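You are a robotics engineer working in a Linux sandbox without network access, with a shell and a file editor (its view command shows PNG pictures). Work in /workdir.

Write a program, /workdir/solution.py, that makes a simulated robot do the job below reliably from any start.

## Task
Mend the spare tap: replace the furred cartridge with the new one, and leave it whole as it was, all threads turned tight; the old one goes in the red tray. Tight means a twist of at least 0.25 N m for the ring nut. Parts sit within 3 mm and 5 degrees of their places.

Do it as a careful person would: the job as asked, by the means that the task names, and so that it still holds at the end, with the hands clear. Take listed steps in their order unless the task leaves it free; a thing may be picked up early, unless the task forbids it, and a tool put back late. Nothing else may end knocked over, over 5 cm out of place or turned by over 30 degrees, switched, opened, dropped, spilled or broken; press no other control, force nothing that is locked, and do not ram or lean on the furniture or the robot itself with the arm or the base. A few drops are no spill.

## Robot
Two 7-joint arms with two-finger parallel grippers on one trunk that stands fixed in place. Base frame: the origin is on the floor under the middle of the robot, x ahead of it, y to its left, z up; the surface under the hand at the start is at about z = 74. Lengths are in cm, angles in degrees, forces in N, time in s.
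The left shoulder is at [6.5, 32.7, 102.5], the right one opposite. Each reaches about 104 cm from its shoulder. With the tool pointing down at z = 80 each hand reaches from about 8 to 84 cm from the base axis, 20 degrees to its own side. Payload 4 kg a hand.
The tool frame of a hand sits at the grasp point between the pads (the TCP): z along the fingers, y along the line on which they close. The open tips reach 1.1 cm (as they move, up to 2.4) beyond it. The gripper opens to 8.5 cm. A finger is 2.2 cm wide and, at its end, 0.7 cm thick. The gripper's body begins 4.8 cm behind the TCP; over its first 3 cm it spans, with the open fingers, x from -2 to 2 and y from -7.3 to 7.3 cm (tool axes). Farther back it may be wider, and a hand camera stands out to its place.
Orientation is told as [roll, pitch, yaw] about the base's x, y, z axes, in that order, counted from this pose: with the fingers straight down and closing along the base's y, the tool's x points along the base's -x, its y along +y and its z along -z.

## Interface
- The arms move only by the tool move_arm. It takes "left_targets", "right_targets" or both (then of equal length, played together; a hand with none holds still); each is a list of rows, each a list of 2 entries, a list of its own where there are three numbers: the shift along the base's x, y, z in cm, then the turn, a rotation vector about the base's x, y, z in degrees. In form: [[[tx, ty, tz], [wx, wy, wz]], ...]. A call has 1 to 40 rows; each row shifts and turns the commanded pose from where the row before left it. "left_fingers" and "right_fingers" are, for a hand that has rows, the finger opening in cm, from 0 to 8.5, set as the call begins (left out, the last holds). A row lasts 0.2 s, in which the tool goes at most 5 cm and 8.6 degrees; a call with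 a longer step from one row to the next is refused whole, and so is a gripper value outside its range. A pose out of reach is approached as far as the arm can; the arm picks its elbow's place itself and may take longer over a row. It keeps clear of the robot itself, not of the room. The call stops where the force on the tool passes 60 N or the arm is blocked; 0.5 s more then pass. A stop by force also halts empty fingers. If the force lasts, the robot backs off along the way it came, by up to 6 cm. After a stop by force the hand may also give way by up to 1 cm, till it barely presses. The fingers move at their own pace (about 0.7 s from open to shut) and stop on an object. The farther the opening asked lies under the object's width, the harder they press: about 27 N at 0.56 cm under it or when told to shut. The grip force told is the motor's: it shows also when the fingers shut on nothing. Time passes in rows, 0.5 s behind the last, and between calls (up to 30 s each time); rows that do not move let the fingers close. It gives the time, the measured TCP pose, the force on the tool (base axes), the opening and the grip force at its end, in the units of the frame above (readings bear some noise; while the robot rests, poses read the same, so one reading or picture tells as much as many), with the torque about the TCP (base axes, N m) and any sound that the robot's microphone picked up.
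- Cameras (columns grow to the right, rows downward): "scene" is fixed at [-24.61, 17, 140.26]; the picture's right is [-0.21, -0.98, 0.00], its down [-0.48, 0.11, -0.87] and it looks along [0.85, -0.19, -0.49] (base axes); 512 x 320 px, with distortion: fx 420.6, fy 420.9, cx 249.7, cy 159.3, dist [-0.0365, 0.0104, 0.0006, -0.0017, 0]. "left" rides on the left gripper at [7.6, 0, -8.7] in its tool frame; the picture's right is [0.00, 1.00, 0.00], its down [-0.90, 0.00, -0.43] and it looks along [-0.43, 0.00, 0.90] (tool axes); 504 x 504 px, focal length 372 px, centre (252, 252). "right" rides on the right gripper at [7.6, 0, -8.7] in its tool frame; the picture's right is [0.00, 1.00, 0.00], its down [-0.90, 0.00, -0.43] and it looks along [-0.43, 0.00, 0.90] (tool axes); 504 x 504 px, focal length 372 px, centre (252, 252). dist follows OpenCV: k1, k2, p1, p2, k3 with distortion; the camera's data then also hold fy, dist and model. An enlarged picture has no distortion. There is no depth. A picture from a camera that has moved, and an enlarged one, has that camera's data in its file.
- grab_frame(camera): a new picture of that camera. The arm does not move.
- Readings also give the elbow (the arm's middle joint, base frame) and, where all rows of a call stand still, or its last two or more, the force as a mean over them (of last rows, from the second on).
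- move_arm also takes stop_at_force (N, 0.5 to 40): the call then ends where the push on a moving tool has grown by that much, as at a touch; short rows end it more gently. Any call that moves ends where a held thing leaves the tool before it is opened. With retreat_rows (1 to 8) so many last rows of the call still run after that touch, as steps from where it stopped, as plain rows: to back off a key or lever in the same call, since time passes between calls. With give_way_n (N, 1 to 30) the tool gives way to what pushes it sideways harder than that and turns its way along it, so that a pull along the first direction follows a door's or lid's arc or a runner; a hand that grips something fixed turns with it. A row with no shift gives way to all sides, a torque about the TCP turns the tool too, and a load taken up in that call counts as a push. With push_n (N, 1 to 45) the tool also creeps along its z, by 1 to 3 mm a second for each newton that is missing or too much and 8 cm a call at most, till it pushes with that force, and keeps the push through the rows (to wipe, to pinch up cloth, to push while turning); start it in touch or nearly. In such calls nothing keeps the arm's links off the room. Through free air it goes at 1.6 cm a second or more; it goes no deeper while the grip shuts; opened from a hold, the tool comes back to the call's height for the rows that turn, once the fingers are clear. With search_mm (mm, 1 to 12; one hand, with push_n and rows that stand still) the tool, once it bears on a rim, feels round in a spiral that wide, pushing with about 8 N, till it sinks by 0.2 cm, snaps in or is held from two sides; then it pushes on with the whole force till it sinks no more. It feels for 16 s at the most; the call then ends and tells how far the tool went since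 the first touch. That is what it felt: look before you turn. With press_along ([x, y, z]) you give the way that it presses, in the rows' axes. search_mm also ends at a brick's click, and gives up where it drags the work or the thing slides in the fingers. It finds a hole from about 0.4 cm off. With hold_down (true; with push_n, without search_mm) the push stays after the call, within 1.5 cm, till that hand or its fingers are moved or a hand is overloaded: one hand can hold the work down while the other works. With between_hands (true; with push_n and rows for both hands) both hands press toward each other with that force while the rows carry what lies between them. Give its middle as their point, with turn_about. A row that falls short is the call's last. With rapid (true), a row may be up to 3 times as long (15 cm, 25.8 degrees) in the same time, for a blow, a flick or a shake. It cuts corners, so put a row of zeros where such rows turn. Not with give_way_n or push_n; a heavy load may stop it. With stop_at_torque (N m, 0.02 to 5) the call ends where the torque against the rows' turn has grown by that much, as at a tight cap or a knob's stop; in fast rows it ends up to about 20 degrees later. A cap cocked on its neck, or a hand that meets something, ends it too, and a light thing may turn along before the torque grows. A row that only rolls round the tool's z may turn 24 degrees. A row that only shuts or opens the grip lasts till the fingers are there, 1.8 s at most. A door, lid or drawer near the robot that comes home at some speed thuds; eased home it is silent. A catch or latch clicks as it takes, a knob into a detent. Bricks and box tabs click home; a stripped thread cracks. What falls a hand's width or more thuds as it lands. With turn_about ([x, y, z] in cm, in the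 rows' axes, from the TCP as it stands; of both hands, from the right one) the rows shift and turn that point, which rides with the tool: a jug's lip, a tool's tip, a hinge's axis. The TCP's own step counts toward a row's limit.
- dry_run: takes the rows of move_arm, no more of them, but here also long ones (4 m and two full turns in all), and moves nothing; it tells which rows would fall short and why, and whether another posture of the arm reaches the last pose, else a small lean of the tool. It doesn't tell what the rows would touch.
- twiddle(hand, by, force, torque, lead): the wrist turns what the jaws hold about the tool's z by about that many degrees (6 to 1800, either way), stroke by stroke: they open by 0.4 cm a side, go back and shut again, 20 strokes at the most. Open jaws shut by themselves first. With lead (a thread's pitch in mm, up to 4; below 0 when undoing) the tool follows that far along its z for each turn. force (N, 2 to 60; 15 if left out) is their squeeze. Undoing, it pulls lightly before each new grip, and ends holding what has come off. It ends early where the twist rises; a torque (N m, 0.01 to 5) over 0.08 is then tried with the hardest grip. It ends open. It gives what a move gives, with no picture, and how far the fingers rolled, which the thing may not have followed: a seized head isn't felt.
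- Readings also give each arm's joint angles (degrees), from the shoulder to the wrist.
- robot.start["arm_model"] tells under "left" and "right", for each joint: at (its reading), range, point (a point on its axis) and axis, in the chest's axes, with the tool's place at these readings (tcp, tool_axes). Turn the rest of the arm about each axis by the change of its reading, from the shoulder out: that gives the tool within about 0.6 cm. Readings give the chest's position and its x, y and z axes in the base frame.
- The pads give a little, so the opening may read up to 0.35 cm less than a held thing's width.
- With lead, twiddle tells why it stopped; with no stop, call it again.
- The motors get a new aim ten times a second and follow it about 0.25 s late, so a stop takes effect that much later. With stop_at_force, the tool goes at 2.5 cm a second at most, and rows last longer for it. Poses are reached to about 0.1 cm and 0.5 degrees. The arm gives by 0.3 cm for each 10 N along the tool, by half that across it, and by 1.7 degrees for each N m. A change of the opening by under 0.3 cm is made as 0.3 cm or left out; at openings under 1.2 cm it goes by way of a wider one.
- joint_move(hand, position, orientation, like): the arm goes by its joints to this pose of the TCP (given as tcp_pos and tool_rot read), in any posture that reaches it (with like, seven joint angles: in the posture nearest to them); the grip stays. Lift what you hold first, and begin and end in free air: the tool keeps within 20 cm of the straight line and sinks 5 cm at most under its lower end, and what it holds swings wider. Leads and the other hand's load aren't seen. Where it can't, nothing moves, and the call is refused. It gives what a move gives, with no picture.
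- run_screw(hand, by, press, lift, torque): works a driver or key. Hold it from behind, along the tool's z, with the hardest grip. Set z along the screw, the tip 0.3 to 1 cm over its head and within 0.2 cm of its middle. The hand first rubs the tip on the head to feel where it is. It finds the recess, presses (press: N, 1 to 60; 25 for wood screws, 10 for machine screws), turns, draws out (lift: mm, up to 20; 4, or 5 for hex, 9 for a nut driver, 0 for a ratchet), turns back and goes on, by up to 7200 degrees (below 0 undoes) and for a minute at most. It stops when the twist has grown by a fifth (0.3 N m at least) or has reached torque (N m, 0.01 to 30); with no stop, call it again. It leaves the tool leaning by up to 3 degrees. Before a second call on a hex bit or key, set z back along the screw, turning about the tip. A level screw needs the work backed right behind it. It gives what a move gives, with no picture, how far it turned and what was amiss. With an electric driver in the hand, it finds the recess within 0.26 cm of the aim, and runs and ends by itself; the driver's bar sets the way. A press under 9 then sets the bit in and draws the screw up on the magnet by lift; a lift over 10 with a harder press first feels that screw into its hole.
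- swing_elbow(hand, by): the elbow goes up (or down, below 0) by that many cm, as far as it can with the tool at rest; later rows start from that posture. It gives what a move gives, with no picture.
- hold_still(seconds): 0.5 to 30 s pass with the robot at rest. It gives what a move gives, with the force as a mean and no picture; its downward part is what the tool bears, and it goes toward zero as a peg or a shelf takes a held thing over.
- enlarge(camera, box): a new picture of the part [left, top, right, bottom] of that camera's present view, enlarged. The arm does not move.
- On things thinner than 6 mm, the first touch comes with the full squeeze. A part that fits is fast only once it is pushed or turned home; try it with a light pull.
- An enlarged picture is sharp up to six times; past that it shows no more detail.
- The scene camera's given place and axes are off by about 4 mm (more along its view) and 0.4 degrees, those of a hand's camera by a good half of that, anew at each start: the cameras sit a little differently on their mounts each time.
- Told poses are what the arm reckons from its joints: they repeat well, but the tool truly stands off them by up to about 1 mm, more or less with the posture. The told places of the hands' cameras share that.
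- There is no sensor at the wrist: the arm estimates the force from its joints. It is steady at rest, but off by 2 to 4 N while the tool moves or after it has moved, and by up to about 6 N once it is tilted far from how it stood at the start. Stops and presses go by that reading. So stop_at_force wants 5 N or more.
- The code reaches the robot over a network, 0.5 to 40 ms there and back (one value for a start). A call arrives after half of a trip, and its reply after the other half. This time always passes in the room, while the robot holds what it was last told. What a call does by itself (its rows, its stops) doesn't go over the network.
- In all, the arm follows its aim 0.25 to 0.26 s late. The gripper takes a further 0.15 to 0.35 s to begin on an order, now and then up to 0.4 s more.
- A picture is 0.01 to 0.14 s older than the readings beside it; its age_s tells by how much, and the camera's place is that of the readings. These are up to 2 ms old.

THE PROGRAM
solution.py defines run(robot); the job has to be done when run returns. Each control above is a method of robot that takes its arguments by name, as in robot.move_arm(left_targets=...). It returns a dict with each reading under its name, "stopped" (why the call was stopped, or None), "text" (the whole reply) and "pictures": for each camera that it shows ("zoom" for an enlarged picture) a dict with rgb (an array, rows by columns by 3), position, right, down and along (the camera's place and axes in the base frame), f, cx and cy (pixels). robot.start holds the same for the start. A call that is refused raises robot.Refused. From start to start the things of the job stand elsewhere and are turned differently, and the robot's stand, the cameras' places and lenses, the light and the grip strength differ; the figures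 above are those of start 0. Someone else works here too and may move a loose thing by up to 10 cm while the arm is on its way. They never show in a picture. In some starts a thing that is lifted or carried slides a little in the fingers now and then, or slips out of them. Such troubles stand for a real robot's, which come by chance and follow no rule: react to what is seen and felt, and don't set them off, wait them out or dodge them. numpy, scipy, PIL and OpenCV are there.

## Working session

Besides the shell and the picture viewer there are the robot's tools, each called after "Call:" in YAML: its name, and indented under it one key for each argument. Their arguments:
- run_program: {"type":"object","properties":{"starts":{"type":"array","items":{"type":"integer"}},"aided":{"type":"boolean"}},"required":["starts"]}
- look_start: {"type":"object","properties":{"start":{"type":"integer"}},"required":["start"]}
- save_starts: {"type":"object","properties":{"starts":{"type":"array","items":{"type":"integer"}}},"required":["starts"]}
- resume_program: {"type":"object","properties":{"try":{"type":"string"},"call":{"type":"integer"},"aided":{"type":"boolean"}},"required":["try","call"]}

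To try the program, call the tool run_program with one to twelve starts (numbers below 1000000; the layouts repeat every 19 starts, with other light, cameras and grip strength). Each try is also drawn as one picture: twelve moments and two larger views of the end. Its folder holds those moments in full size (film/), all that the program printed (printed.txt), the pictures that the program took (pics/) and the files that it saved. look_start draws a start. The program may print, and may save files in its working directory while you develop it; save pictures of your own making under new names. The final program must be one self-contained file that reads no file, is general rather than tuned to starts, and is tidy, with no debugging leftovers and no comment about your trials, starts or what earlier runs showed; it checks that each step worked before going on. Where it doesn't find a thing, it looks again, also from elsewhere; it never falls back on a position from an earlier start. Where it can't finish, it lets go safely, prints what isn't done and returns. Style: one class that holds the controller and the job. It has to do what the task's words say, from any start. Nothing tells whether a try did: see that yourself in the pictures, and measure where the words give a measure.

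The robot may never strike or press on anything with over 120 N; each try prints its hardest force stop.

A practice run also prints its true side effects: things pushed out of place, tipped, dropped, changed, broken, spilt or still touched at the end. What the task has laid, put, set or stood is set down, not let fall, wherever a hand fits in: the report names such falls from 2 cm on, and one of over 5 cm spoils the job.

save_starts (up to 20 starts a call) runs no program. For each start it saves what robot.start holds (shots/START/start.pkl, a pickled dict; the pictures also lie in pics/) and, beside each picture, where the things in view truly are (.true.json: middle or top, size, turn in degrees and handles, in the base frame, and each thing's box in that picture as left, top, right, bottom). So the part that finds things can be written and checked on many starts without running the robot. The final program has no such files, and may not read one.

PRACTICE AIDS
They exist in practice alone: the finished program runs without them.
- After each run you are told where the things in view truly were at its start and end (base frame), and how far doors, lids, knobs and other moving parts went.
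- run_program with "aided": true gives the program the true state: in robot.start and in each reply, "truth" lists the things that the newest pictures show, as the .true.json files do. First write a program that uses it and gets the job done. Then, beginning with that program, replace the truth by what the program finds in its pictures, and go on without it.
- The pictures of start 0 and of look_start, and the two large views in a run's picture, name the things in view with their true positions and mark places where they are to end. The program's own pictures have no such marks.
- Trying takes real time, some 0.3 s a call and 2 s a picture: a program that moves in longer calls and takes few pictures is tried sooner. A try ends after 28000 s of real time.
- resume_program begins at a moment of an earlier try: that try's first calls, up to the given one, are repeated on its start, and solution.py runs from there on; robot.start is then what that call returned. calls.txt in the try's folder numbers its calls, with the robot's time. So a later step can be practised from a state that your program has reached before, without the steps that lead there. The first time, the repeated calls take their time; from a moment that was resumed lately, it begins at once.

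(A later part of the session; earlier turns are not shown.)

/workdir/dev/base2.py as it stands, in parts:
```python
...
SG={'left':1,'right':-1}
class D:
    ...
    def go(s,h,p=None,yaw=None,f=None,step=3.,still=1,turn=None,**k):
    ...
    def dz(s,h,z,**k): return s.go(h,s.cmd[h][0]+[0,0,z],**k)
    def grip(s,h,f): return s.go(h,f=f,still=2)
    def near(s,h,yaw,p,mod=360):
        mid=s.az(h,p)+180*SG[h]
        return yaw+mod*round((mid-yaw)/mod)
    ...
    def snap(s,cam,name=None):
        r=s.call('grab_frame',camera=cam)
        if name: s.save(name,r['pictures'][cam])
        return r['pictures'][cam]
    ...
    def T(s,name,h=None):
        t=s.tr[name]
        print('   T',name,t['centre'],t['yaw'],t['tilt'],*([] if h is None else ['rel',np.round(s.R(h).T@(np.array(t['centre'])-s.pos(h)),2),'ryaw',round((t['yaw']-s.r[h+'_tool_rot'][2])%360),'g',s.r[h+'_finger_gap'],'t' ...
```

Call:
run_program:
  starts: [2,3,4,5,6,7,9,14]
  aided: true

```text
start 2: the program ran to its end; ended at 110 s after 81 calls; force stops 0; side effects: none; picture: runs/015_start2/film.png
truly, at the start (base frame, cm): new cartridge middle [57.7, 5.3, 77.4], turned 125.0 degrees; ring nut middle [51.0, 0.1, 83.3], turned -45.0 degrees; tap lever middle [48.5, -2.4, 87.4], turned -45.0 degrees; red tray top [69.4, 4.3, 74.4], turned -45.0 degrees
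truly, at the end (base frame, cm): new cartridge middle [57.8, 5.3, 77.4], turned 124.0 degrees; ring nut middle [51.0, 0.1, 83.3], turned -45.0 degrees; tap lever middle [48.5, -2.4, 87.4], turned -45.0 degrees; red tray top [69.4, 4.3, 74.4], turned -45.0 degrees; red tray middle [69.4, 4.3, 75.1], turned -45.0 degrees; mixer tap leaflet middle [80.7, 17.6, 87.3], turned -50.0 degrees; red jam jar middle [72.9, -12.7, 76.2], turned -45.0 degrees; blue caramel jar middle [65.8, -19.7, 76.2], turned -45.0 degrees; brown carton left top flap middle [85.8, -19.6, 74.8], turned to 0.0 degrees (shut 90.0, open 0.0); brown carton left wall middle [79.6, -25.7, 74.8], turned to 2.0 degrees (shut 90.0, open 0.0)
truly, parts that move: brown carton left top flap turns from 90 (shut) to 0 (open) degrees: 0 at the start, 0 to 0 on the way, 0 at the end; brown carton left wall turns from 90 (shut) to 0 (open) degrees: 2 at the start, 2 to 2 on the way, 2 at the end; brown carton left bottom flap turns from 90 (shut) to 0 (open) degrees: 0 at the start, 0 to 0 on the way, 0 at the end; brown carton front top flap turns from 90 (shut) to 0 (open) degrees: 0 at the start, 0 to 0 on the way, 0 at the end; brown carton front bottom flap turns from 90 (shut) to 0 (open) degrees: 0 at the start, 0 to 0 on the way, 0 at the end
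 5.29, 78.98] [-0.1, 0.1, -142.2] F [0.7, -1.2, -0.4] M [0.2, 0.08, 0.15] g 3.47 44.2 J7 -61.8
   >> stopped in row 6 (left hand): the force on the tool changed by as much as was asked; the commanded pose now li
   T new cartridge [57.8, 5.3, 77.4] 124.0 0
   T new cartridge [57.8, 5.3, 77.4] 124.0 0
   T new cartridge [57.8, 5.3, 77.4] 124.0 0 rel [0.02 0.01 1.64] ryaw 267 g 3.47 t 65.4
   T new cartridge [57.8, 5.3, 78.4] 124.0 0 rel [ 0.04 -0.    1.61] ryaw 267 g 3.47 t 66.3
   T new cartridge [57.8, 5.3, 80.4] 124.0 0 rel [ 0.01 -0.03  1.67] ryaw 267 g 3.47 t 67.4
   T new cartridge [57.8, 5.3, 83.4] 124.0 0 rel [ 0.   -0.02  1.64] ryaw 267 g 3.47 t 68.5
   T new cartridge [57.8, 5.3, 89.4] 124.0 0 rel [ 0.   -0.01  1.61] ryaw 267 g 3.47 t 70.0
   T new cartridge [57.8, 5.3, 89.4] 124.0 0 rel [ 0.02 -0.01  1.65] ryaw 267 g 3.47 t 72.2
   T new cartridge [57.8, 5.3, 89.4] 124.0 0 rel [-0.02 -0.01  1.61] ryaw 267 g 3.47 t 74.5
   T new cartridge [57.7, 5.3, 89.4] 124.0 0 rel [-0.01 -0.04  1.62] ryaw 267 g 3.47 t 76.7
   T new cartridge [57.8, 5.3, 83.4] 124.0 0 rel [0.02 0.04 1.61] ryaw 267 g 3.47 t 78.2
move 81.0 [57.81, 5.29, 79.06] [-0.1, 0.1, -142.7] F [0.4, -2.5, 0.2] M [0.4, -0.04, -0.04] g 3.47 43.9 J7 -60.9
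   >> stopped in row 6 (left hand): the force on the tool changed by as much as was asked; the commanded pose now li
   T new cartridge [57.8, 5.3, 77.4] 124.0 0
   T new cartridge [57.8, 5.3, 77.4] 124.0 0
   T new cartridge [57.8, 5.3, 77.4] 124.0 0 rel [0.01 0.   1.57] ryaw 267 g 3.47 t 91.1
   T new cartridge [57.8, 5.3, 78.4] 124.0 0 rel [-0.05  0.02  1.53] ryaw 267 g 3.47 t 92.0
   T new cartridge [57.8, 5.3, 80.4] 124.0 0 rel [ 0.03 -0.02  1.59] ryaw 267 g 3.47 t 93.1
   T new cartridge [57.8, 5.3, 83.4] 124.0 0 rel [-0.   -0.01  1.53] ryaw 267 g 3.47 t 94.2
   T new cartridge [57.8, 5.3, 89.4] 124.0 0 rel [ 0.02 -0.03  1.57] ryaw 267 g 3.47 t 95.7
   T new cartridge [57.8, 5.3, 89.4] 124.0 0 rel [0.01 0.04 1.56] ryaw 267 g 3.47 t 97.9
   T new cartridge [57.8, 5.3, 89.4] 124.0 0 rel [ 0.01 -0.    1.58] ryaw 267 g 3.47 t 100.2
   T new cartridge [57.8, 5.3, 89.4] 124.0 0 rel [-0.01 -0.06  1.56] ryaw 267 g 3.47 t 102.4
   T new cartridge [57.8, 5.3, 83.4] 124.0 0 rel [-0.02 -0.01  1.57] ryaw 267 g 3.47 t 103.9
move 106.8 [57.8, 5.28, 78.96] [0.0, 0.0, -142.7] F [-1.2, -1.0, 0.5] M [0.38, -0.05, -0.04] g 3.47 43.7 J7 -60.5
   >> stopped in row 6 (left hand): the force on the tool changed by as much as was asked; the commanded pose now li

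start 3: the program ran to its end; ended at 113 s after 81 calls; force stops 0; side effects: none; picture: runs/015_start3/film.png
truly, at the start (base frame, cm): new cartridge middle [46.2, 8.7, 77.4], turned -157.0 degrees; ring nut middle [51.0, 0.1, 83.3], turned -45.0 degrees; tap lever middle [48.5, -2.4, 87.4], turned -45.0 degrees; red tray top [69.4, 4.3, 74.4], turned -45.0 degrees
truly, at the end (base frame, cm): new cartridge middle [46.3, 8.5, 77.4], turned -158.0 degrees; ring nut middle [51.0, 0.1, 83.3], turned -45.0 degrees; tap lever middle [48.5, -2.4, 87.4], turned -45.0 degrees; red tray top [69.4, 4.3, 74.4], turned -45.0 degrees; red tray middle [69.4, 4.3, 75.1], turned -45.0 degrees; mixer tap leaflet middle [81.8, 18.2, 87.3], turned -45.0 degrees; red jam jar middle [72.9, -12.7, 76.2], turned -45.0 degrees; blue caramel jar middle [65.8, -19.7, 76.2], turned -45.0 degrees
60.9] F [-0.7, 0.9, 2.4] M [-0.18, -0.08, -0.01] g 3.48 24.6 J7 -140.8
   >> stopped in row 6 (left hand): the force on the tool changed by as much as was asked; the commanded pose now li
   T new cartridge [46.3, 8.6, 77.4] -157.0 0
   T new cartridge [46.3, 8.6, 77.4] -157.0 0
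   T new cartridge [46.3, 8.6, 77.4] -157.0 0 rel [-0.   -0.01  1.62] ryaw 264 g 3.48 t 67.7
   T new cartridge [46.3, 8.6, 78.4] -157.0 0 rel [0.03 0.03 1.61] ryaw 264 g 3.48 t 68.6
   T new cartridge [46.2, 8.6, 80.4] -157.0 0 rel [ 0.05 -0.04  1.57] ryaw 264 g 3.48 t 69.7
   T new cartridge [46.3, 8.5, 83.4] -157.0 0 rel [-0.05 -0.04  1.62] ryaw 264 g 3.48 t 70.8
   T new cartridge [46.3, 8.6, 89.4] -157.0 0 rel [0.02 0.03 1.59] ryaw 264 g 3.48 t 72.4
   T new cartridge [46.3, 8.6, 89.4] -157.0 0 rel [-0.03  0.02  1.66] ryaw 264 g 3.48 t 74.6
   T new cartridge [46.2, 8.6, 89.4] -157.0 0 rel [ 0.04 -0.05  1.6 ] ryaw 264 g 3.48 t 76.9
   T new cartridge [46.3, 8.6, 89.4] -157.0 0 rel [0.04 0.03 1.61] ryaw 264 g 3.48 t 79.1
   T new cartridge [46.3, 8.6, 83.4] -157.0 0 rel [0.   0.   1.58] ryaw 264 g 3.48 t 80.6
move 83.4 [46.36, 8.58, 79.02] [0.0, -0.1, -60.9] F [-0.6, -0.8, 1.8] M [-0.02, 0.0, 0.01] g 3.48 25.1 J7 -140.4
   >> stopped in row 5 (left hand): the force on the tool changed by as much as was asked; the commanded pose now li
   T new cartridge [46.3, 8.6, 77.4] -158.0 0
   T new cartridge [46.3, 8.6, 77.4] -158.0 0
   T new cartridge [46.2, 8.5, 77.4] -158.0 0 rel [-0.07 -0.08  1.64] ryaw 263 g 3.48 t 93.2
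   T new cartridge [46.2, 8.6, 78.4] -158.0 0 rel [-0.02  0.01  1.58] ryaw 263 g 3.48 t 94.1
   T new cartridge [46.2, 8.6, 80.4] -158.0 0 rel [ 0.   -0.02  1.61] ryaw 263 g 3.48 t 95.2
   T new cartridge [46.2, 8.5, 83.3] -158.0 0 rel [-0.06 -0.07  1.67] ryaw 263 g 3.48 t 96.4
   T new cartridge [46.2, 8.6, 89.4] -158.0 0 rel [-0.02 -0.02  1.62] ryaw 263 g 3.48 t 97.9
   T new cartridge [46.3, 8.5, 89.4] -158.0 0 rel [-0.09  0.02  1.62] ryaw 263 g 3.48 t 100.1
   T new cartridge [46.2, 8.6, 89.4] -158.0 0 rel [-0.02 -0.04  1.6 ] ryaw 263 g 3.48 t 102.4
   T new cartridge [46.2, 8.5, 89.4] -158.0 0 rel [-0.07 -0.06  1.61] ryaw 263 g 3.48 t 104.7
   T new cartridge [46.3, 8.6, 83.4] -158.0 0 rel [-0.02  0.04  1.6 ] ryaw 263 g 3.48 t 106.3
move 109.2 [46.27, 8.6, 79.03] [0.0, -0.1, -61.4] F [-1.4, 1.2, 1.7] M [-0.28, -0.13, -0.04] g 3.48 24.9 J7 -139.4
   >> stopped in row 6 (left hand): the force on the tool changed by as much as was asked; the commanded pose now li

start 4: the program ran to its end; ended at 111 s after 81 calls; force stops 0; side effects: none; picture: runs/015_start4/film.png
truly, at the start (base frame, cm): new cartridge middle [48.8, -8.4, 77.4], turned -16.0 degrees; ring nut middle [41.0, 1.1, 83.3], turned 0.0 degrees; tap lever middle [41.0, -2.4, 87.4], turned 0.0 degrees; red tray top [50.1, 8.3, 74.4], turned 122.0 degrees; mixer tap leaflet middle [49.3, 35.5, 87.3], turned 2.0 degrees; red tray middle [50.1, 8.3, 75.1], turned 122.0 degrees; blue caramel jar middle [65.5, -2.4, 76.2], turned 0.0 degrees
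truly, at the end (base frame, cm): new cartridge middle [49.0, -8.3, 77.4], turned -16.0 degrees; ring nut middle [41.0, 1.1, 83.3], turned 0.0 degrees; tap lever middle [41.0, -2.4, 87.4], turned 0.0 degrees; red tray top [50.1, 8.3, 74.4], turned 122.0 degrees; blue caramel jar middle [65.5, -2.4, 76.2], turned 0.0 degrees; red tray middle [50.1, 8.3, 75.1], turned 122.0 degrees; red jam jar middle [65.5, 7.6, 76.2], turned 0.0 degrees; mixer tap leaflet middle [49.3, 35.5, 87.3], turned 2.0 degrees; brown carton left bottom flap middle [79.5, -5.6, 74.8], turned to 0.0 degrees (shut 90.0, open 0.0); brown carton left wall middle [79.5, 3.1, 74.8], turned to 2.0 degrees (shut 90.0, open 0.0); brown carton front bottom flap middle [82.5, -6.0, 74.2], turned to 0.0 degrees (shut 90.0, open 0.0); brown carton middle [82.5, 3.1, 74.2], turned 0.0 degrees; brown carton left top flap middle [79.5, 11.9, 74.8], turned to 0.0 degrees (shut 90.0, open 0.0); brown carton front top flap middle [82.5, 12.3, 74.2], turned to 0.0 degrees (shut 90.0, open 0.0)
truly, parts that move: brown carton left bottom flap turns from 90 (shut) to 0 (open) degrees: 0 at the start, 0 to 0 on the way, 0 at the end; brown carton left wall turns from 90 (shut) to 0 (open) degrees: 2 at the start, 2 to 2 on the way, 2 at the end; brown carton front bottom flap turns from 90 (shut) to 0 (open) degrees: 0 at the start, 0 to 0 on the way, 0 at the end; brown carton left top flap turns from 90 (shut) to 0 (open) degrees: 0 at the start, 0 to 0 on the way, 0 at the end; brown carton front top flap turns from 90 (shut) to 0 (open) degrees: 0 at the start, 0 to 0 on the way, 0 at the end
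F [-0.3, -0.8, 2.6] M [0.14, -0.15, -0.14] g 3.43 43.6 J7 -73.3
   >> stopped in row 6 (right hand): the force on the tool changed by as much as was asked; the commanded pose now l
   T new cartridge [48.9, -8.3, 77.4] -16.0 0
   T new cartridge [48.9, -8.3, 77.4] -16.0 0
   T new cartridge [48.9, -8.3, 77.4] -16.0 0 rel [-0.    0.01  1.56] ryaw 214 g 3.43 t 66.5
   T new cartridge [48.9, -8.3, 78.4] -16.0 0 rel [-0.02 -0.01  1.57] ryaw 214 g 3.43 t 67.4
   T new cartridge [49.0, -8.3, 80.4] -16.0 0 rel [ 0.01 -0.04  1.58] ryaw 214 g 3.43 t 68.5
   T new cartridge [48.9, -8.3, 83.4] -16.0 0 rel [ 0.02 -0.05  1.56] ryaw 214 g 3.43 t 69.7
   T new cartridge [48.9, -8.3, 89.4] -16.0 0 rel [0.   0.01 1.59] ryaw 214 g 3.43 t 71.2
   T new cartridge [49.0, -8.3, 89.4] -16.0 0 rel [ 0.01 -0.06  1.58] ryaw 214 g 3.43 t 73.4
   T new cartridge [48.9, -8.3, 89.4] -16.0 0 rel [ 0.03 -0.01  1.54] ryaw 214 g 3.43 t 75.7
   T new cartridge [48.9, -8.3, 89.4] -16.0 0 rel [0.04 0.02 1.57] ryaw 214 g 3.43 t 77.9
   T new cartridge [48.9, -8.3, 83.5] -16.0 0 rel [-0.01 -0.03  1.5 ] ryaw 214 g 3.43 t 79.4
move 82.3 [48.87, -8.32, 78.95] [0.1, -0.2, 130.0] F [-1.7, 0.1, 1.8] M [0.19, -0.32, -0.13] g 3.43 43.0 J7 -72.3
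   >> stopped in row 6 (right hand): the force on the tool changed by as much as was asked; the commanded pose now l
   T new cartridge [48.9, -8.3, 77.4] -16.0 0
   T new cartridge [48.9, -8.3, 77.4] -16.0 0
   T new cartridge [49.0, -8.3, 77.4] -16.0 0 rel [ 0.05 -0.06  1.61] ryaw 214 g 3.43 t 92.0
   T new cartridge [49.0, -8.2, 78.4] -16.0 0 rel [-0.04 -0.05  1.59] ryaw 214 g 3.43 t 93.0
   T new cartridge [48.9, -8.3, 80.4] -16.0 0 rel [-0.04  0.01  1.58] ryaw 214 g 3.43 t 94.1
   T new cartridge [49.0, -8.2, 83.4] -16.0 0 rel [-0.04 -0.09  1.59] ryaw 214 g 3.43 t 95.2
   T new cartridge [49.0, -8.3, 89.4] -16.0 0 rel [ 0.   -0.03  1.61] ryaw 214 g 3.43 t 96.7
   T new cartridge [49.0, -8.2, 89.4] -16.0 0 rel [-0.01 -0.07  1.55] ryaw 214 g 3.43 t 99.0
   T new cartridge [49.0, -8.2, 89.4] -16.0 0 rel [ 0.03 -0.08  1.57] ryaw 214 g 3.43 t 101.2
   T new cartridge [49.0, -8.3, 89.4] -16.0 0 rel [ 0.05 -0.06  1.56] ryaw 214 g 3.43 t 103.4
   T new cartridge [48.9, -8.2, 83.4] -16.0 0 rel [-0.07 -0.03  1.57] ryaw 214 g 3.43 t 104.9
move 107.9 [48.91, -8.31, 79.02] [-0.2, 0.0, 130.0] F [-1.2, -1.0, 0.8] M [0.23, -0.31, -0.03] g 3.43 43.1 J7 -71.9
   >> stopped in row 6 (right hand): the force on the tool changed by as much as was asked; the commanded pose now l

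start 5: the program ran to its end; ended at 112 s after 81 calls; force stops 0; side effects: none; picture: runs/015_start5/film.png
truly, at the start (base frame, cm): new cartridge middle [53.4, -8.0, 77.4], turned -31.0 degrees; ring nut middle [43.9, 0.1, 83.3], turned -45.0 degrees; tap lever middle [41.4, -2.4, 87.4], turned -45.0 degrees; red tray top [62.3, 4.3, 74.4], turned -45.0 degrees; blue caramel jar middle [58.8, -19.7, 76.2], turned -45.0 degrees; red jam jar middle [65.8, -12.7, 76.2], turned -45.0 degrees; mixer tap leaflet middle [73.8, 18.8, 87.3], turned -43.0 degrees
truly, at the end (base frame, cm): new cartridge middle [53.4, -8.1, 77.4], turned -30.0 degrees; ring nut middle [43.9, 0.1, 83.3], turned -45.0 degrees; tap lever middle [41.4, -2.4, 87.4], turned -45.0 degrees; red tray top [62.3, 4.3, 74.4], turned -45.0 degrees; blue caramel jar middle [58.8, -19.7, 76.2], turned -45.0 degrees; red jam jar middle [65.8, -12.7, 76.2], turned -45.0 degrees; red tray middle [62.3, 4.3, 75.1], turned -45.0 degrees; brown carton left wall middle [72.5, -25.7, 74.8], turned to 2.0 degrees (shut 90.0, open 0.0); striped tea towel middle [48.7, 64.2, 100.8], its own corners [[61.2, 53.0, 88.7], [38.8, 75.1, 87.4], [36.9, 75.1, 89.9], [58.5, 52.8, 88.7]], 6% lying open; brown carton left bottom flap middle [66.4, -31.9, 74.8], turned to 0.0 degrees (shut 90.0, open 0.0); brown carton left top flap middle [78.7, -19.6, 74.8], turned to 0.0 degrees (shut 90.0, open 0.0); mixer tap leaflet middle [73.8, 18.8, 87.3], turned -43.0 degrees; brown carton middle [74.7, -27.9, 74.2], turned -45.0 degrees; brown carton front bottom flap middle [68.2, -34.3, 74.2], turned to 0.0 degrees (shut 90.0, open 0.0); brown carton front top flap middle [81.1, -21.4, 74.2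], turned to 0.0 degrees (shut 90.0, open 0.0)
truly, parts that move: brown carton left wall turns from 90 (shut) to 0 (open) degrees: 2 at the start, 2 to 2 on the way, 2 at the end; brown carton left bottom flap turns from 90 (shut) to 0 (open) degrees: 0 at the start, 0 to 0 on the way, 0 at the end; brown carton left top flap turns from 90 (shut) to 0 (open) degrees: 0 at the start, 0 to 0 on the way, 0 at the end; brown carton front bottom flap turns from 90 (shut) to 0 (open) degrees: 0 at the start, 0 to 0 on the way, 0 at the end; brown carton front top flap turns from 90 (shut) to 0 (open) degrees: 0 at the start, 0 to 0 on the way, 0 at the end; brown carton back wall turns from 90 (shut) to 0 (open) degrees: 178 at the start, 178 to 178 on the way, 178 at the end
139.5] F [-1.2, -3.2, -1.3] M [0.33, -0.11, -0.13] g 3.43 39.8 J7 -66.0
   >> stopped in row 6 (right hand): the force on the tool changed by as much as was asked; the commanded pose now l
   T new cartridge [53.4, -8.1, 77.4] -31.0 0
   T new cartridge [53.4, -8.1, 77.4] -31.0 0
   T new cartridge [53.3, -8.1, 77.4] -31.0 0 rel [-0.08  0.08  1.66] ryaw 190 g 3.43 t 66.8
   T new cartridge [53.4, -8.1, 78.3] -30.0 0 rel [-0.02  0.04  1.7 ] ryaw 191 g 3.43 t 67.8
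   T new cartridge [53.4, -8.1, 80.4] -30.0 0 rel [-0.02  0.02  1.69] ryaw 191 g 3.43 t 68.9
   T new cartridge [53.4, -8.2, 83.4] -30.0 0 rel [0.02 0.09 1.62] ryaw 191 g 3.43 t 70.0
   T new cartridge [53.4, -8.2, 89.4] -30.0 0 rel [0.01 0.07 1.68] ryaw 191 g 3.43 t 71.5
   T new cartridge [53.3, -8.1, 89.4] -30.0 0 rel [-0.06  0.1   1.62] ryaw 191 g 3.43 t 73.8
   T new cartridge [53.3, -8.1, 89.4] -30.0 0 rel [-0.05  0.05  1.66] ryaw 191 g 3.43 t 76.0
   T new cartridge [53.3, -8.1, 89.3] -30.0 0 rel [-0.05  0.08  1.69] ryaw 191 g 3.43 t 78.3
   T new cartridge [53.3, -8.2, 83.4] -30.0 0 rel [-0.02  0.13  1.62] ryaw 191 g 3.43 t 79.8
move 82.6 [53.43, -8.06, 79.04] [-0.1, 0.0, 139.2] F [-1.4, -1.1, 0.6] M [-0.01, -0.22, 0.07] g 3.43 39.3 J7 -66.1
   >> stopped in row 6 (right hand): the force on the tool changed by as much as was asked; the commanded pose now l
   T new cartridge [53.4, -8.1, 77.4] -30.0 0
   T new cartridge [53.4, -8.1, 77.4] -30.0 0
   T new cartridge [53.4, -8.1, 77.4] -30.0 0 rel [-0.01  0.04  1.64] ryaw 191 g 3.43 t 92.4
   T new cartridge [53.4, -8.1, 78.4] -30.0 0 rel [-0.01  0.05  1.62] ryaw 191 g 3.43 t 93.3
   T new cartridge [53.3, -8.2, 80.4] -30.0 0 rel [-0.02  0.12  1.62] ryaw 191 g 3.43 t 94.5
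   T new cartridge [53.4, -8.2, 83.3] -30.0 0 rel [0.05 0.09 1.69] ryaw 191 g 3.43 t 95.6
   T new cartridge [53.4, -8.2, 89.4] -30.0 0 rel [0.02 0.07 1.61] ryaw 191 g 3.43 t 97.1
   T new cartridge [53.3, -8.2, 89.3] -30.0 0 rel [0.01 0.1  1.67] ryaw 191 g 3.43 t 99.4
   T new cartridge [53.3, -8.2, 89.4] -30.0 0 rel [-0.01  0.07  1.63] ryaw 191 g 3.43 t 101.6
   T new cartridge [53.3, -8.2, 89.4] -30.0 0 rel [-0.03  0.09  1.62] ryaw 191 g 3.43 t 103.9
   T new cartridge [53.4, -8.1, 83.4] -30.0 0 rel [-0.02  0.04  1.63] ryaw 191 g 3.43 t 105.4
move 108.2 [53.46, -8.06, 79.06] [-0.2, 0.0, 139.1] F [-0.5, -2.6, -0.6] M [0.16, -0.05, 0.04] g 3.43 39.7 J7 -65.9
   >> stopped in row 6 (right hand): the force on the tool changed by as much as was asked; the commanded pose now l

start 6: the program ran to its end; ended at 97 s after 69 calls; force stops 0; side effects: none; picture: runs/015_start6/film.png
truly, at the start (base frame, cm): new cartridge middle [59.5, 3.6, 77.4], turned -47.0 degrees; ring nut middle [51.0, -7.0, 83.3], turned -45.0 degrees; tap lever middle [48.5, -9.5, 87.4], turned -45.0 degrees; red tray top [63.1, -10.0, 74.4], turned 169.0 degrees; blue caramel jar middle [65.8, -26.8, 76.2], turned -45.0 degrees; red tray middle [63.1, -10.0, 75.1], turned 169.0 degrees; red jam jar middle [72.9, -19.7, 76.2], turned -45.0 degrees
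truly, at the end (base frame, cm): new cartridge middle [53.2, 13.5, 77.4], turned -57.0 degrees; ring nut middle [51.0, -7.0, 83.3], turned -45.0 degrees; tap lever middle [48.5, -9.5, 87.4], turned -45.0 degrees; red tray top [63.1, -10.0, 74.4], turned 169.0 degrees; mixer tap leaflet middle [83.3, 13.2, 87.3], turned -43.0 degrees; red tray middle [63.1, -10.0, 75.1], turned 169.0 degrees; red jam jar middle [72.9, -19.7, 76.2], turned -45.0 degrees; striped tea towel middle [55.7, 57.1, 100.8], its own corners [[68.3, 45.9, 88.7], [45.9, 68.1, 87.4], [44.0, 68.0, 89.9], [65.5, 45.8, 88.7]], 6% lying open
truly, parts that move: brown carton left top flap turns from 90 (shut) to 0 (open) degrees: 0 at the start, 0 to 0 on the way, 0 at the end; brown carton left wall turns from 90 (shut) to 0 (open) degrees: 2 at the start, 2 to 2 on the way, 2 at the end; brown carton front top flap turns from 90 (shut) to 0 (open) degrees: 0 at the start, 0 to 0 on the way, 0 at the end; brown carton left bottom flap turns from 90 (shut) to 0 (open) degrees: 0 at the start, 0 to 0 on the way, 0 at the end
77.4] -48.0 0
   T new cartridge [53.3, 13.4, 77.4] -55.0 0 rel [ 2.06 -4.63  1.54] ryaw 73 g 0.0 t 41.3
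   T new cartridge [53.3, 13.4, 77.4] -55.0 0 rel [ 2.06 -4.64  2.62] ryaw 73 g 0.0 t 42.2
LOST
   T new cartridge [53.2, 13.5, 77.4] -57.0 0
   T new cartridge [53.2, 13.5, 77.4] -57.0 0
   T new cartridge [53.1, 13.5, 77.4] -57.0 0 rel [-0.   -0.1   1.59] ryaw 39 g 3.47 t 52.5
   T new cartridge [53.2, 13.6, 78.4] -57.0 0 rel [ 0.1  -0.05  1.61] ryaw 39 g 3.47 t 53.4
   T new cartridge [53.2, 13.6, 80.4] -57.0 0 rel [ 0.08 -0.04  1.59] ryaw 39 g 3.47 t 54.5
   T new cartridge [53.1, 13.6, 83.4] -57.0 0 rel [ 0.06 -0.07  1.58] ryaw 39 g 3.47 t 55.7
   T new cartridge [53.2, 13.6, 89.4] -57.0 0 rel [0.12 0.   1.57] ryaw 39 g 3.47 t 57.2
   T new cartridge [53.1, 13.6, 89.4] -57.0 0 rel [ 0.09 -0.07  1.6 ] ryaw 39 g 3.47 t 59.4
   T new cartridge [53.1, 13.5, 89.4] -57.0 0 rel [-0.01 -0.1   1.53] ryaw 39 g 3.47 t 61.6
   T new cartridge [53.2, 13.5, 89.4] -57.0 0 rel [ 0.03 -0.02  1.56] ryaw 39 g 3.47 t 63.9
   T new cartridge [53.1, 13.5, 83.4] -57.0 0 rel [ 0.02 -0.06  1.57] ryaw 39 g 3.47 t 65.4
move 68.3 [53.21, 13.44, 78.99] [-0.1, 0.1, -96.0] F [-1.0, 1.8, 1.2] M [-0.27, -0.05, 0.18] g 3.47 26.3 J7 -85.6
   >> stopped in row 6 (left hand): the force on the tool changed by as much as was asked; the commanded pose now li
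   T new cartridge [53.2, 13.5, 77.4] -57.0 0
   T new cartridge [53.2, 13.5, 77.4] -57.0 0
   T new cartridge [53.2, 13.5, 77.4] -57.0 0 rel [-0.04 -0.03  1.65] ryaw 39 g 3.47 t 77.8
   T new cartridge [53.2, 13.5, 78.4] -57.0 0 rel [-0.   -0.07  1.63] ryaw 39 g 3.47 t 78.7
   T new cartridge [53.1, 13.4, 80.3] -57.0 0 rel [-0.09 -0.09  1.68] ryaw 39 g 3.47 t 79.8
   T new cartridge [53.2, 13.4, 83.4] -57.0 0 rel [-0.07 -0.02  1.64] ryaw 39 g 3.47 t 80.9
   T new cartridge [53.2, 13.5, 89.4] -57.0 0 rel [-0.   -0.03  1.62] ryaw 39 g 3.47 t 82.5
   T new cartridge [53.1, 13.5, 89.4] -57.0 0 rel [-0.04 -0.06  1.61] ryaw 39 g 3.47 t 84.7
   T new cartridge [53.1, 13.5, 89.4] -57.0 0 rel [-0.02 -0.1   1.67] ryaw 39 g 3.47 t 86.9
   T new cartridge [53.1, 13.5, 89.3] -57.0 0 rel [-0.05 -0.1   1.7 ] ryaw 39 g 3.47 t 89.2
   T new cartridge [53.2, 13.5, 83.4] -57.0 0 rel [-0.05 -0.02  1.63] ryaw 39 g 3.47 t 90.7
move 93.4 [53.3, 13.52, 79.06] [-0.1, 0.0, -96.0] F [-0.3, 0.6, 1.9] M [-0.15, -0.11, -0.03] g 3.47 25.5 J7 -86.1
   >> stopped in row 6 (left hand): the force on the tool changed by as much as was asked; the commanded pose now li

start 7: the program ran to its end; ended at 105 s after 77 calls; force stops 0; side effects: none; picture: runs/015_start7/film.png
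truly, at the start (base frame, cm): new cartridge middle [44.5, 3.3, 77.4], turned 16.0 degrees; ring nut middle [43.9, -7.0, 83.3], turned -45.0 degrees; tap lever middle [41.4, -9.5, 87.4], turned -45.0 degrees; red tray top [33.0, -7.0, 74.4], turned -165.0 degrees; blue caramel jar middle [58.8, -26.8, 76.2], turned -45.0 degrees; red tray middle [33.0, -7.0, 75.1], turned -165.0 degrees; mixer tap leaflet middle [74.9, 11.8, 87.3], turned -43.0 degrees; striped tea towel middle [48.7, 57.1, 100.8], its own corners [[61.2, 45.9, 88.7], [38.8, 68.1, 87.4], [36.9, 68.0, 89.9], [58.5, 45.8, 88.7]], 6% lying open; red jam jar middle [65.8, -19.7, 76.2], turned -45.0 degrees
truly, at the end (base frame, cm): new cartridge middle [48.7, 3.9, 77.4], turned 8.0 degrees; ring nut middle [43.9, -7.0, 83.3], turned -45.0 degrees; tap lever middle [41.4, -9.5, 87.4], turned -45.0 degrees; red tray top [33.0, -7.0, 74.4], turned -165.0 degrees; red tray middle [33.0, -7.0, 75.1], turned -165.0 degrees; mixer tap leaflet middle [74.9, 11.8, 87.3], turned -43.0 degrees; red jam jar middle [65.8, -19.7, 76.2], turned -45.0 degrees; blue caramel jar middle [58.8, -26.8, 76.2], turned -45.0 degrees
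truly, parts that move: brown carton left top flap turns from 90 (shut) to 0 (open) degrees: 0 at the start, 0 to 0 on the way, 0 at the end
   T new cartridge [44.6, 3.4, 83.3] 16.0 0 rel [0.05 0.   1.68] ryaw 110 g 3.49 t 54.5
move 57.2 [44.63, 3.24, 79.01] [0.1, -0.1, -94.0] F [1.0, 1.6, 2.9] M [-0.16, 0.29, -0.08] g 3.49 28.5 J7 -111.9
   >> stopped in row 6 (left hand): the force on the tool changed by as much as was asked; the commanded pose now li
   T new cartridge [44.6, 3.3, 77.4] 16.0 0
   T new cartridge [44.6, 3.3, 77.4] 16.0 0
   T new cartridge [44.6, 3.3, 77.4] 16.0 0 rel [ 0.01 -0.02  1.62] ryaw 110 g 3.49 t 67.1
   T new cartridge [44.6, 3.3, 78.4] 16.0 0 rel [-0.04  0.01  1.6 ] ryaw 110 g 3.49 t 68.0
   T new cartridge [44.6, 3.3, 80.4] 16.0 0 rel [0.01 0.02 1.66] ryaw 110 g 3.49 t 69.1
   T new cartridge [44.6, 3.3, 83.4] 16.0 0 rel [0.02 0.01 1.59] ryaw 110 g 3.49 t 70.2
   T new cartridge [44.6, 3.2, 89.4] 16.0 0 rel [-0.04  0.04  1.6 ] ryaw 110 g 3.49 t 71.7
   T new cartridge [44.5, 3.3, 89.4] 16.0 0 rel [ 0.02 -0.06  1.64] ryaw 110 g 3.49 t 73.9
   T new cartridge [44.6, 3.3, 89.4] 16.0 0 rel [-0.02  0.02  1.63] ryaw 110 g 3.49 t 76.2
   T new cartridge [44.6, 3.3, 89.4] 16.0 0 rel [ 0.02 -0.    1.64] ryaw 110 g 3.49 t 78.4
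   T new cartridge [44.6, 3.3, 83.4] 16.0 0 rel [0.   0.01 1.6 ] ryaw 110 g 3.49 t 79.9
move 82.6 [44.6, 3.26, 79.06] [0.1, -0.1, -93.9] F [0.7, 0.3, 2.3] M [0.02, 0.22, -0.01] g 3.49 28.8 J7 -111.6
   >> stopped in row 6 (left hand): the force on the tool changed by as much as was asked; the commanded pose now li
   T new cartridge [44.6, 3.2, 77.4] 16.0 0
   T new cartridge [44.6, 3.2, 77.4] 16.0 0
   T new cartridge [44.6, 3.2, 77.4] 16.0 0 rel [-0.06  0.01  1.57] ryaw 110 g 3.49 t 92.1
   T new cartridge [44.6, 3.2, 78.4] 16.0 0 rel [ 0.   -0.01  1.53] ryaw 110 g 3.49 t 93.0
   T new cartridge [44.5, 3.2, 80.4] 16.0 0 rel [ 0.   -0.02  1.53] ryaw 110 g 3.49 t 94.1
   T new cartridge [44.6, 3.2, 83.4] 16.0 0 rel [-0.05  0.    1.54] ryaw 110 g 3.49 t 95.2
   T new cartridge [44.6, 3.2, 89.4] 16.0 0 rel [ 0.01 -0.    1.58] ryaw 110 g 3.49 t 96.7
   T new cartridge [44.6, 3.2, 89.4] 16.0 0 rel [-0.05  0.01  1.53] ryaw 110 g 3.49 t 98.9
   T new cartridge [44.6, 3.2, 89.4] 10.0 0 rel [-0.01 -0.01  1.51] ryaw 104 g 3.44 t 101.1
move 102.1 [49.6, 2.89, 90.87] [-0.3, 0.0, -94.0] F [-0.4, -0.8, 0.1] M [0.08, 0.13, 0.01] g 0.0 21.2 J7 -111.2
   >> heard: thud | stopped in row 3 (left hand): the held thing left the tool; the commanded pose is now the measured one
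   T new cartridge [48.7, 3.9, 77.4] 8.0 0 rel [ 0.94 -0.9  13.47] ryaw 102 g 0.0 t 102.1
LOST

start 9: the program ran to its end; ended at 109 s after 81 calls; force stops 0; side effects: none; picture: runs/015_start9/film.png
truly, at the start (base frame, cm): new cartridge middle [60.3, -3.7, 77.4], turned 85.0 degrees; ring nut middle [46.0, -3.9, 83.3], turned 0.0 degrees; tap lever middle [46.0, -7.4, 87.4], turned 0.0 degrees; red tray top [43.3, 4.8, 74.4], turned -176.0 degrees; mixer tap leaflet middle [53.7, 24.8, 87.3], turned -8.0 degrees; red tray middle [43.3, 4.8, 75.1], turned -176.0 degrees
truly, at the end (base frame, cm): new cartridge middle [60.5, -3.8, 77.4], turned 85.0 degrees; ring nut middle [46.0, -3.9, 83.3], turned 0.0 degrees; tap lever middle [46.0, -7.4, 87.4], turned 0.0 degrees; red tray top [43.3, 4.8, 74.4], turned -176.0 degrees; blue caramel jar middle [70.5, -7.4, 76.2], turned 0.0 degrees; red jam jar middle [70.5, 2.6, 76.2], turned 0.0 degrees; red tray middle [43.3, 4.8, 75.1], turned -176.0 degrees; striped tea towel middle [4.0, 44.8, 100.8], its own corners [[20.8, 45.8, 88.7], [-10.7, 45.5, 87.4], [-12.0, 44.2, 89.9], [18.9, 43.7, 88.7]], 6% lying open; mixer tap leaflet middle [53.7, 24.8, 87.3], turned -8.0 degrees; brown carton left wall middle [84.5, -1.9, 74.8], turned to 2.0 degrees (shut 90.0, open 0.0); brown carton left bottom flap middle [84.5, -10.6, 74.8], turned to 0.0 degrees (shut 90.0, open 0.0); brown carton left top flap middle [84.5, 6.9, 74.8], turned to 0.0 degrees (shut 90.0, open 0.0); brown carton middle [87.5, -1.9, 74.2], turned 0.0 degrees; brown carton front bottom flap middle [87.5, -11.0, 74.2], turned to 0.0 degrees (shut 90.0, open 0.0); brown carton front top flap middle [87.5, 7.3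, 74.2], turned to 0.0 degrees (shut 90.0, open 0.0)
truly, parts that move: brown carton left wall turns from 90 (shut) to 0 (open) degrees: 2 at the start, 2 to 2 on the way, 2 at the end; brown carton left bottom flap turns from 90 (shut) to 0 (open) degrees: 0 at the start, 0 to 0 on the way, 0 at the end; brown carton left top flap turns from 90 (shut) to 0 (open) degrees: 0 at the start, 0 to 0 on the way, 0 at the end; brown carton front bottom flap turns from 90 (shut) to 0 (open) degrees: 0 at the start, 0 to 0 on the way, 0 at the end; brown carton front top flap turns from 90 (shut) to 0 (open) degrees: 0 at the start, 0 to 0 on the way, 0 at the end; brown carton back wall turns from 90 (shut) to 0 (open) degrees: 178 at the start, 178 to 178 on the way, 178 at the end; brown carton back bottom flap turns from 90 (shut) to 0 (open) degrees: 0 at the start, 0 to 0 on the way, 0 at the end
ove 55.1 [60.34, -3.8, 79.01] [0.0, 0.1, -179.7] F [-0.3, 0.1, 0.3] M [-0.13, 0.0, 0.06] g 3.46 37.4 J7 -26.6
   >> stopped in row 6 (right hand): the force on the tool changed by as much as was asked; the commanded pose now l
   T new cartridge [60.3, -3.8, 77.4] 85.0 0
   T new cartridge [60.3, -3.8, 77.4] 85.0 0
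   T new cartridge [60.3, -3.8, 77.4] 85.0 0 rel [ 0.02 -0.02  1.56] ryaw 265 g 3.46 t 65.2
   T new cartridge [60.3, -3.8, 78.4] 85.0 0 rel [ 0.02 -0.03  1.56] ryaw 265 g 3.46 t 66.1
   T new cartridge [60.4, -3.8, 80.4] 85.0 0 rel [0.07 0.   1.54] ryaw 265 g 3.46 t 67.2
   T new cartridge [60.3, -3.8, 83.4] 85.0 0 rel [ 0.01 -0.02  1.57] ryaw 265 g 3.46 t 68.4
   T new cartridge [60.4, -3.8, 89.4] 85.0 0 rel [0.08 0.04 1.57] ryaw 265 g 3.46 t 69.9
   T new cartridge [60.4, -3.8, 89.4] 85.0 0 rel [0.09 0.   1.57] ryaw 265 g 3.46 t 72.1
   T new cartridge [60.4, -3.8, 89.4] 85.0 0 rel [0.05 0.02 1.51] ryaw 265 g 3.46 t 74.3
   T new cartridge [60.3, -3.7, 89.4] 85.0 0 rel [ 0.02 -0.06  1.59] ryaw 265 g 3.46 t 76.5
   T new cartridge [60.4, -3.8, 83.4] 85.0 0 rel [0.07 0.02 1.53] ryaw 265 g 3.46 t 78.0
move 80.9 [60.37, -3.78, 78.95] [0.0, 0.1, -179.7] F [-0.5, 0.1, 1.0] M [-0.03, -0.15, 0.09] g 3.46 37.5 J7 -26.8
   >> stopped in row 6 (right hand): the force on the tool changed by as much as was asked; the commanded pose now l
   T new cartridge [60.4, -3.8, 77.4] 85.0 0
   T new cartridge [60.4, -3.8, 77.4] 85.0 0
   T new cartridge [60.4, -3.8, 77.4] 85.0 0 rel [0.03 0.   1.59] ryaw 265 g 3.46 t 90.4
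   T new cartridge [60.4, -3.8, 78.4] 85.0 0 rel [-0.02 -0.01  1.62] ryaw 265 g 3.46 t 91.3
   T new cartridge [60.5, -3.8, 80.4] 85.0 0 rel [0.05 0.02 1.56] ryaw 265 g 3.46 t 92.4
   T new cartridge [60.5, -3.8, 83.4] 85.0 0 rel [0.06 0.05 1.65] ryaw 265 g 3.46 t 93.5
   T new cartridge [60.4, -3.8, 89.4] 85.0 0 rel [-0.    0.02  1.55] ryaw 265 g 3.46 t 95.0
   T new cartridge [60.4, -3.7, 89.3] 85.0 0 rel [ 0.03 -0.04  1.64] ryaw 265 g 3.46 t 97.2
   T new cartridge [60.4, -3.7, 89.4] 85.0 0 rel [ 0.02 -0.07  1.64] ryaw 265 g 3.46 t 99.5
   T new cartridge [60.4, -3.8, 89.3] 85.0 0 rel [0.02 0.03 1.61] ryaw 265 g 3.46 t 101.7
   T new cartridge [60.4, -3.8, 83.4] 85.0 0 rel [-0.01  0.01  1.57] ryaw 265 g 3.46 t 103.2
move 106.0 [60.5, -3.77, 78.99] [0.0, 0.1, -179.7] F [-1.6, 0.7, 0.9] M [-0.17, -0.31, 0.01] g 3.46 38.2 J7 -26.9
   >> stopped in row 6 (right hand): the force on the tool changed by as much as was asked; the commanded pose now l

start 14: the program ran to its end; ended at 110 s after 81 calls; force stops 0; side effects: none; picture: runs/015_start14/film.png
truly, at the start (base frame, cm): new cartridge middle [60.4, 8.5, 77.4], turned -79.0 degrees; ring nut middle [46.0, -3.9, 83.3], turned 0.0 degrees; tap lever middle [46.0, -7.4, 87.4], turned 0.0 degrees; red tray top [46.7, 5.9, 74.4], turned -15.0 degrees; mixer tap leaflet middle [53.3, 24.5, 87.3], turned 2.0 degrees; red tray middle [46.7, 5.9, 75.1], turned -15.0 degrees
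truly, at the end (base frame, cm): new cartridge middle [60.6, 8.5, 77.4], turned -80.0 degrees; ring nut middle [46.0, -3.9, 83.3], turned 0.0 degrees; tap lever middle [46.0, -7.4, 87.4], turned 0.0 degrees; red tray top [46.7, 5.9, 74.4], turned -15.0 degrees; mixer tap leaflet middle [53.3, 24.5, 87.3], turned 2.0 degrees; red jam jar middle [70.5, 2.6, 76.2], turned 0.0 degrees; red tray middle [46.7, 5.9, 75.1], turned -15.0 degrees; blue caramel jar middle [70.5, -7.4, 76.2], turned 0.0 degrees; brown carton left top flap middle [84.5, 6.8, 74.8], turned to 0.0 degrees (shut 90.0, open 0.0); brown carton left wall middle [84.5, -1.9, 74.8], turned to 2.0 degrees (shut 90.0, open 0.0); brown carton front top flap middle [87.5, 7.2, 74.2], turned to 0.0 degrees (shut 90.0, open 0.0); brown carton middle [87.5, -1.9, 74.2], turned 0.0 degrees; brown carton left bottom flap middle [84.5, -10.6, 74.8], turned to 0.0 degrees (shut 90.0, open 0.0); brown carton front bottom flap middle [87.5, -11.0, 74.2], turned to 0.0 degrees (shut 90.0, open 0.0)
truly, parts that move: brown carton left top flap turns from 90 (shut) to 0 (open) degrees: 0 at the start, 0 to 0 on the way, 0 at the end; brown carton left wall turns from 90 (shut) to 0 (open) degrees: 2 at the start, 2 to 2 on the way, 2 at the end; brown carton front top flap turns from 90 (shut) to 0 (open) degrees: 0 at the start, 0 to 0 on the way, 0 at the end; brown carton left bottom flap turns from 90 (shut) to 0 (open) degrees: 0 at the start, 0 to 0 on the way, 0 at the end; brown carton front bottom flap turns from 90 (shut) to 0 (open) degrees: 0 at the start, 0 to 0 on the way, 0 at the end; brown carton back top flap turns from 90 (shut) to 0 (open) degrees: 0 at the start, 0 to 0 on the way, 0 at the end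; brown carton back wall turns from 90 (shut) to 0 (open) degrees: 178 at the start, 178 to 178 on the way, 178 at the end
3.5
move 56.4 [60.54, 8.51, 79.0] [0.0, -0.1, -139.6] F [1.0, -0.1, 2.6] M [0.06, 0.11, 0.1] g 3.48 33.4 J7 -65.5
   >> stopped in row 6 (left hand): the force on the tool changed by as much as was asked; the commanded pose now li
   T new cartridge [60.5, 8.5, 77.4] -80.0 0
   T new cartridge [60.5, 8.5, 77.4] -80.0 0
   T new cartridge [60.5, 8.5, 77.4] -80.0 0 rel [-0.02  0.01  1.58] ryaw 60 g 3.48 t 66.0
   T new cartridge [60.5, 8.5, 78.4] -80.0 0 rel [-0.03  0.02  1.58] ryaw 60 g 3.48 t 66.9
   T new cartridge [60.5, 8.6, 80.4] -80.0 0 rel [ 0.03 -0.06  1.57] ryaw 60 g 3.48 t 68.0
   T new cartridge [60.5, 8.6, 83.4] -80.0 0 rel [ 0.05 -0.08  1.59] ryaw 60 g 3.48 t 69.2
   T new cartridge [60.5, 8.5, 89.4] -80.0 0 rel [-0.03 -0.01  1.6 ] ryaw 60 g 3.48 t 70.7
   T new cartridge [60.5, 8.5, 89.4] -80.0 0 rel [-0.02 -0.01  1.58] ryaw 60 g 3.48 t 72.9
   T new cartridge [60.5, 8.5, 89.4] -80.0 0 rel [ 0.04 -0.02  1.59] ryaw 60 g 3.48 t 75.1
   T new cartridge [60.5, 8.5, 89.4] -80.0 0 rel [0.03 0.04 1.6 ] ryaw 60 g 3.48 t 77.3
   T new cartridge [60.5, 8.5, 83.4] -80.0 0 rel [0.04 0.   1.58] ryaw 60 g 3.48 t 78.8
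move 81.5 [60.54, 8.45, 79.0] [0.0, -0.1, -139.6] F [-1.0, -1.1, 2.9] M [0.13, 0.08, 0.05] g 3.48 33.5 J7 -65.5
   >> stopped in row 6 (left hand): the force on the tool changed by as much as was asked; the commanded pose now li
   T new cartridge [60.5, 8.5, 77.4] -80.0 0
   T new cartridge [60.5, 8.5, 77.4] -80.0 0
   T new cartridge [60.5, 8.5, 77.4] -80.0 0 rel [-0.01  0.02  1.6 ] ryaw 60 g 3.48 t 91.2
   T new cartridge [60.5, 8.6, 78.3] -80.0 0 rel [ 0.1  -0.02  1.58] ryaw 60 g 3.48 t 92.1
   T new cartridge [60.5, 8.5, 80.4] -80.0 0 rel [-0.    0.03  1.6 ] ryaw 60 g 3.48 t 93.2
   T new cartridge [60.5, 8.6, 83.4] -80.0 0 rel [ 0.09 -0.01  1.56] ryaw 60 g 3.48 t 94.3
   T new cartridge [60.5, 8.5, 89.4] -80.0 0 rel [ 0.01 -0.01  1.58] ryaw 60 g 3.48 t 95.8
   T new cartridge [60.4, 8.6, 89.4] -80.0 0 rel [ 0.03 -0.05  1.57] ryaw 60 g 3.48 t 98.0
   T new cartridge [60.5, 8.5, 89.4] -80.0 0 rel [0.03 0.03 1.62] ryaw 60 g 3.48 t 100.2
   T new cartridge [60.5, 8.5, 89.4] -80.0 0 rel [0.05 0.04 1.58] ryaw 60 g 3.48 t 102.4
   T new cartridge [60.5, 8.6, 83.3] -80.0 0 rel [ 0.02 -0.02  1.64] ryaw 60 g 3.48 t 103.9
move 106.8 [60.54, 8.54, 79.02] [0.1, -0.1, -139.6] F [-0.2, -0.3, 2.6] M [0.15, 0.02, 0.06] g 3.44 33.5 J7 -65.2
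   >> stopped in row 6 (left hand): the force on the tool changed by as much as was asked; the commanded pose now li
```

```bash
cd /workdir; head -22 runs/015_start6/printed.txt | cut -c1-150; head -22 runs/015_start6/calls.txt | tr '\n' ';'; echo; for s in 2 3 4 5 7 9 14; do echo == $s; grep rel runs/015_start$s/printed.txt | awk '{for(i=1;i<=NF;i++) if($i=="ryaw") printf "%s/%s ", $(i+1), $(i+3)}' | tr ' ' '\n' | uniq -c | tr '\n' ' '; echo; done
```

```text
   T new cartridge [59.5, 3.6, 77.4] -47.0 0
   T new cartridge [59.5, 3.6, 77.4] -47.0 0
   T new cartridge [59.4, 3.7, 77.4] -48.0 0 rel [ 0.16 -0.08  1.65] ryaw 81 g 3.44 t 15.0
   T new cartridge [59.4, 3.7, 78.4] -48.0 0 rel [ 0.14 -0.07  1.65] ryaw 81 g 3.44 t 16.0
   T new cartridge [59.4, 3.7, 80.4] -48.0 0 rel [ 0.16 -0.08  1.65] ryaw 81 g 3.44 t 17.1
   T new cartridge [59.4, 3.7, 83.4] -48.0 0 rel [ 0.15 -0.08  1.64] ryaw 81 g 3.44 t 18.2
   T new cartridge [59.4, 3.7, 89.4] -48.0 0 rel [ 0.12 -0.09  1.69] ryaw 81 g 3.44 t 19.7
   T new cartridge [59.4, 3.7, 89.4] -48.0 0 rel [ 0.14 -0.07  1.63] ryaw 81 g 3.44 t 21.9
   T new cartridge [59.4, 3.7, 89.4] -48.0 0 rel [ 0.15 -0.08  1.65] ryaw 81 g 3.44 t 24.2
   T new cartridge [59.4, 3.7, 89.4] -48.0 0 rel [ 0.16 -0.02  1.61] ryaw 81 g 3.44 t 26.6
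   T new cartridge [59.4, 3.7, 83.4] -48.0 0 rel [ 0.16 -0.1   1.69] ryaw 81 g 3.44 t 28.1
move 31.0 [59.36, 3.51, 79.07] [0.0, 0.1, -128.8] F [-0.3, -0.2, 1.1] M [-0.06, -0.06, 0.04] g 3.44 25.6 J7 -67.8
   >> stopped in row 6 (left hand): the force on the tool changed by as much as was asked; the commanded pose now li
   T new cartridge [59.4, 3.7, 77.4] -48.0 0
   T new cartridge [55.6, 8.9, 77.4] -48.0 0
   T new cartridge [53.3, 13.4, 77.4] -55.0 0 rel [ 2.06 -4.63  1.54] ryaw 73 g 0.0 t 41.3
   T new cartridge [53.3, 13.4, 77.4] -55.0 0 rel [ 2.06 -4.64  2.62] ryaw 73 g 0.0 t 42.2
LOST
   T new cartridge [53.2, 13.5, 77.4] -57.0 0
   T new cartridge [53.2, 13.5, 77.4] -57.0 0
   T new cartridge [53.1, 13.5, 77.4] -57.0 0 rel [-0.   -0.1   1.59] ryaw 39 g 3.47 t 52.5
   T new cartridge [53.2, 13.6, 78.4] -57.0 0 rel [ 0.1  -0.05  1.61] ryaw 39 g 3.47 t 53.4
1 3.1 s move_arm;2 9.7 s move_arm;3 9.7 s grab_frame;4 11.4 s move_arm;5 13.1 s move_arm;6 15.0 s move_arm;7 16.0 s move_arm;8 17.1 s move_arm;9 18.2 s move_arm;10 19.7 s move_arm;11 20.8 s move_arm;12 21.9 s move_arm;13 23.1 s move_arm;14 24.2 s move_arm;15 25.3 s move_arm;16 26.6 s move_arm;17 28.1 s move_arm;18 29.2 s move_arm;19 31.0 s move_arm;20 32.5 s move_arm;21 34.4 s move_arm;22 35.5 s move_arm;
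== 2
      3 267/3.47       1 266/3.47       2 267/3.47      12 266/3.47      18 267/3.47 
== 3
     27 264/3.48       9 263/3.48 
== 4
      9 215/3.43      27 214/3.43 
== 5
     19 190/3.43      17 191/3.43 
== 7
     33 110/3.49       1 104/3.44       1 102/0.0 
== 9
      9 264/3.46      27 265/3.46 
== 14
      9 60/3.48       9 61/3.48      18 60/3.48 
```

```bash
cd /workdir; cat > dev/mk.sh <<'E'
#!/bin/bash
cat /workdir/dev/base2.py - > /workdir/solution.py
cat >> /workdir/solution.py <<'F'
_run=run
def run(robot):
    import contextlib,traceback
    with open('log.txt','w') as f, contextlib.redirect_stdout(f):
        _run(robot)
F
E
dev/mk.sh <<'E'
def run(robot):
    d=D(robot); N='tap lever'
    tap=np.array(d.tr['ring nut']['centre'])[:2]; ty=d.tr['ring nut']['yaw']
    h='right'; o='left'; d.quiet=True
    d.go(o,[30,38*SG[o],112])
    yaw=d.near(h,ty-90,tap)
    d.go(h,[*tap,98],yaw,f=6.5); d.snap(h); d.go(h,[*tap,87.9],step=1.5); d.grip(h,0); d.T(N,h)
    for dy,off in [(0,0),(8,0),(15,0),(0,0.1),(0,0.2),(0,0.3)]:
        print('== dyaw',dy,'off',off)
        d.go(h,[*d.cmd[h][0][:2],91],step=0.5); d.go(h,[tap[0]+off,tap[1],90.2],yaw+dy); d.T(N,h)
        d.quiet=False
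        r=d.dz(h,-2.6,step=0.3,stop_at_force=5); d.T(N,h)
        for i in range(4):
            r=d.dz(h,-0.3,still=3); d.T(N,h)
            if r[h+'_wrist_force'][2]>25: break
        if dy==8:
            for i in range(3):
                d.go(h,yaw=d.cmd[h][1]+5,still=3); d.T(N,h)
        d.quiet=True
E
```

```text
(no output)
```

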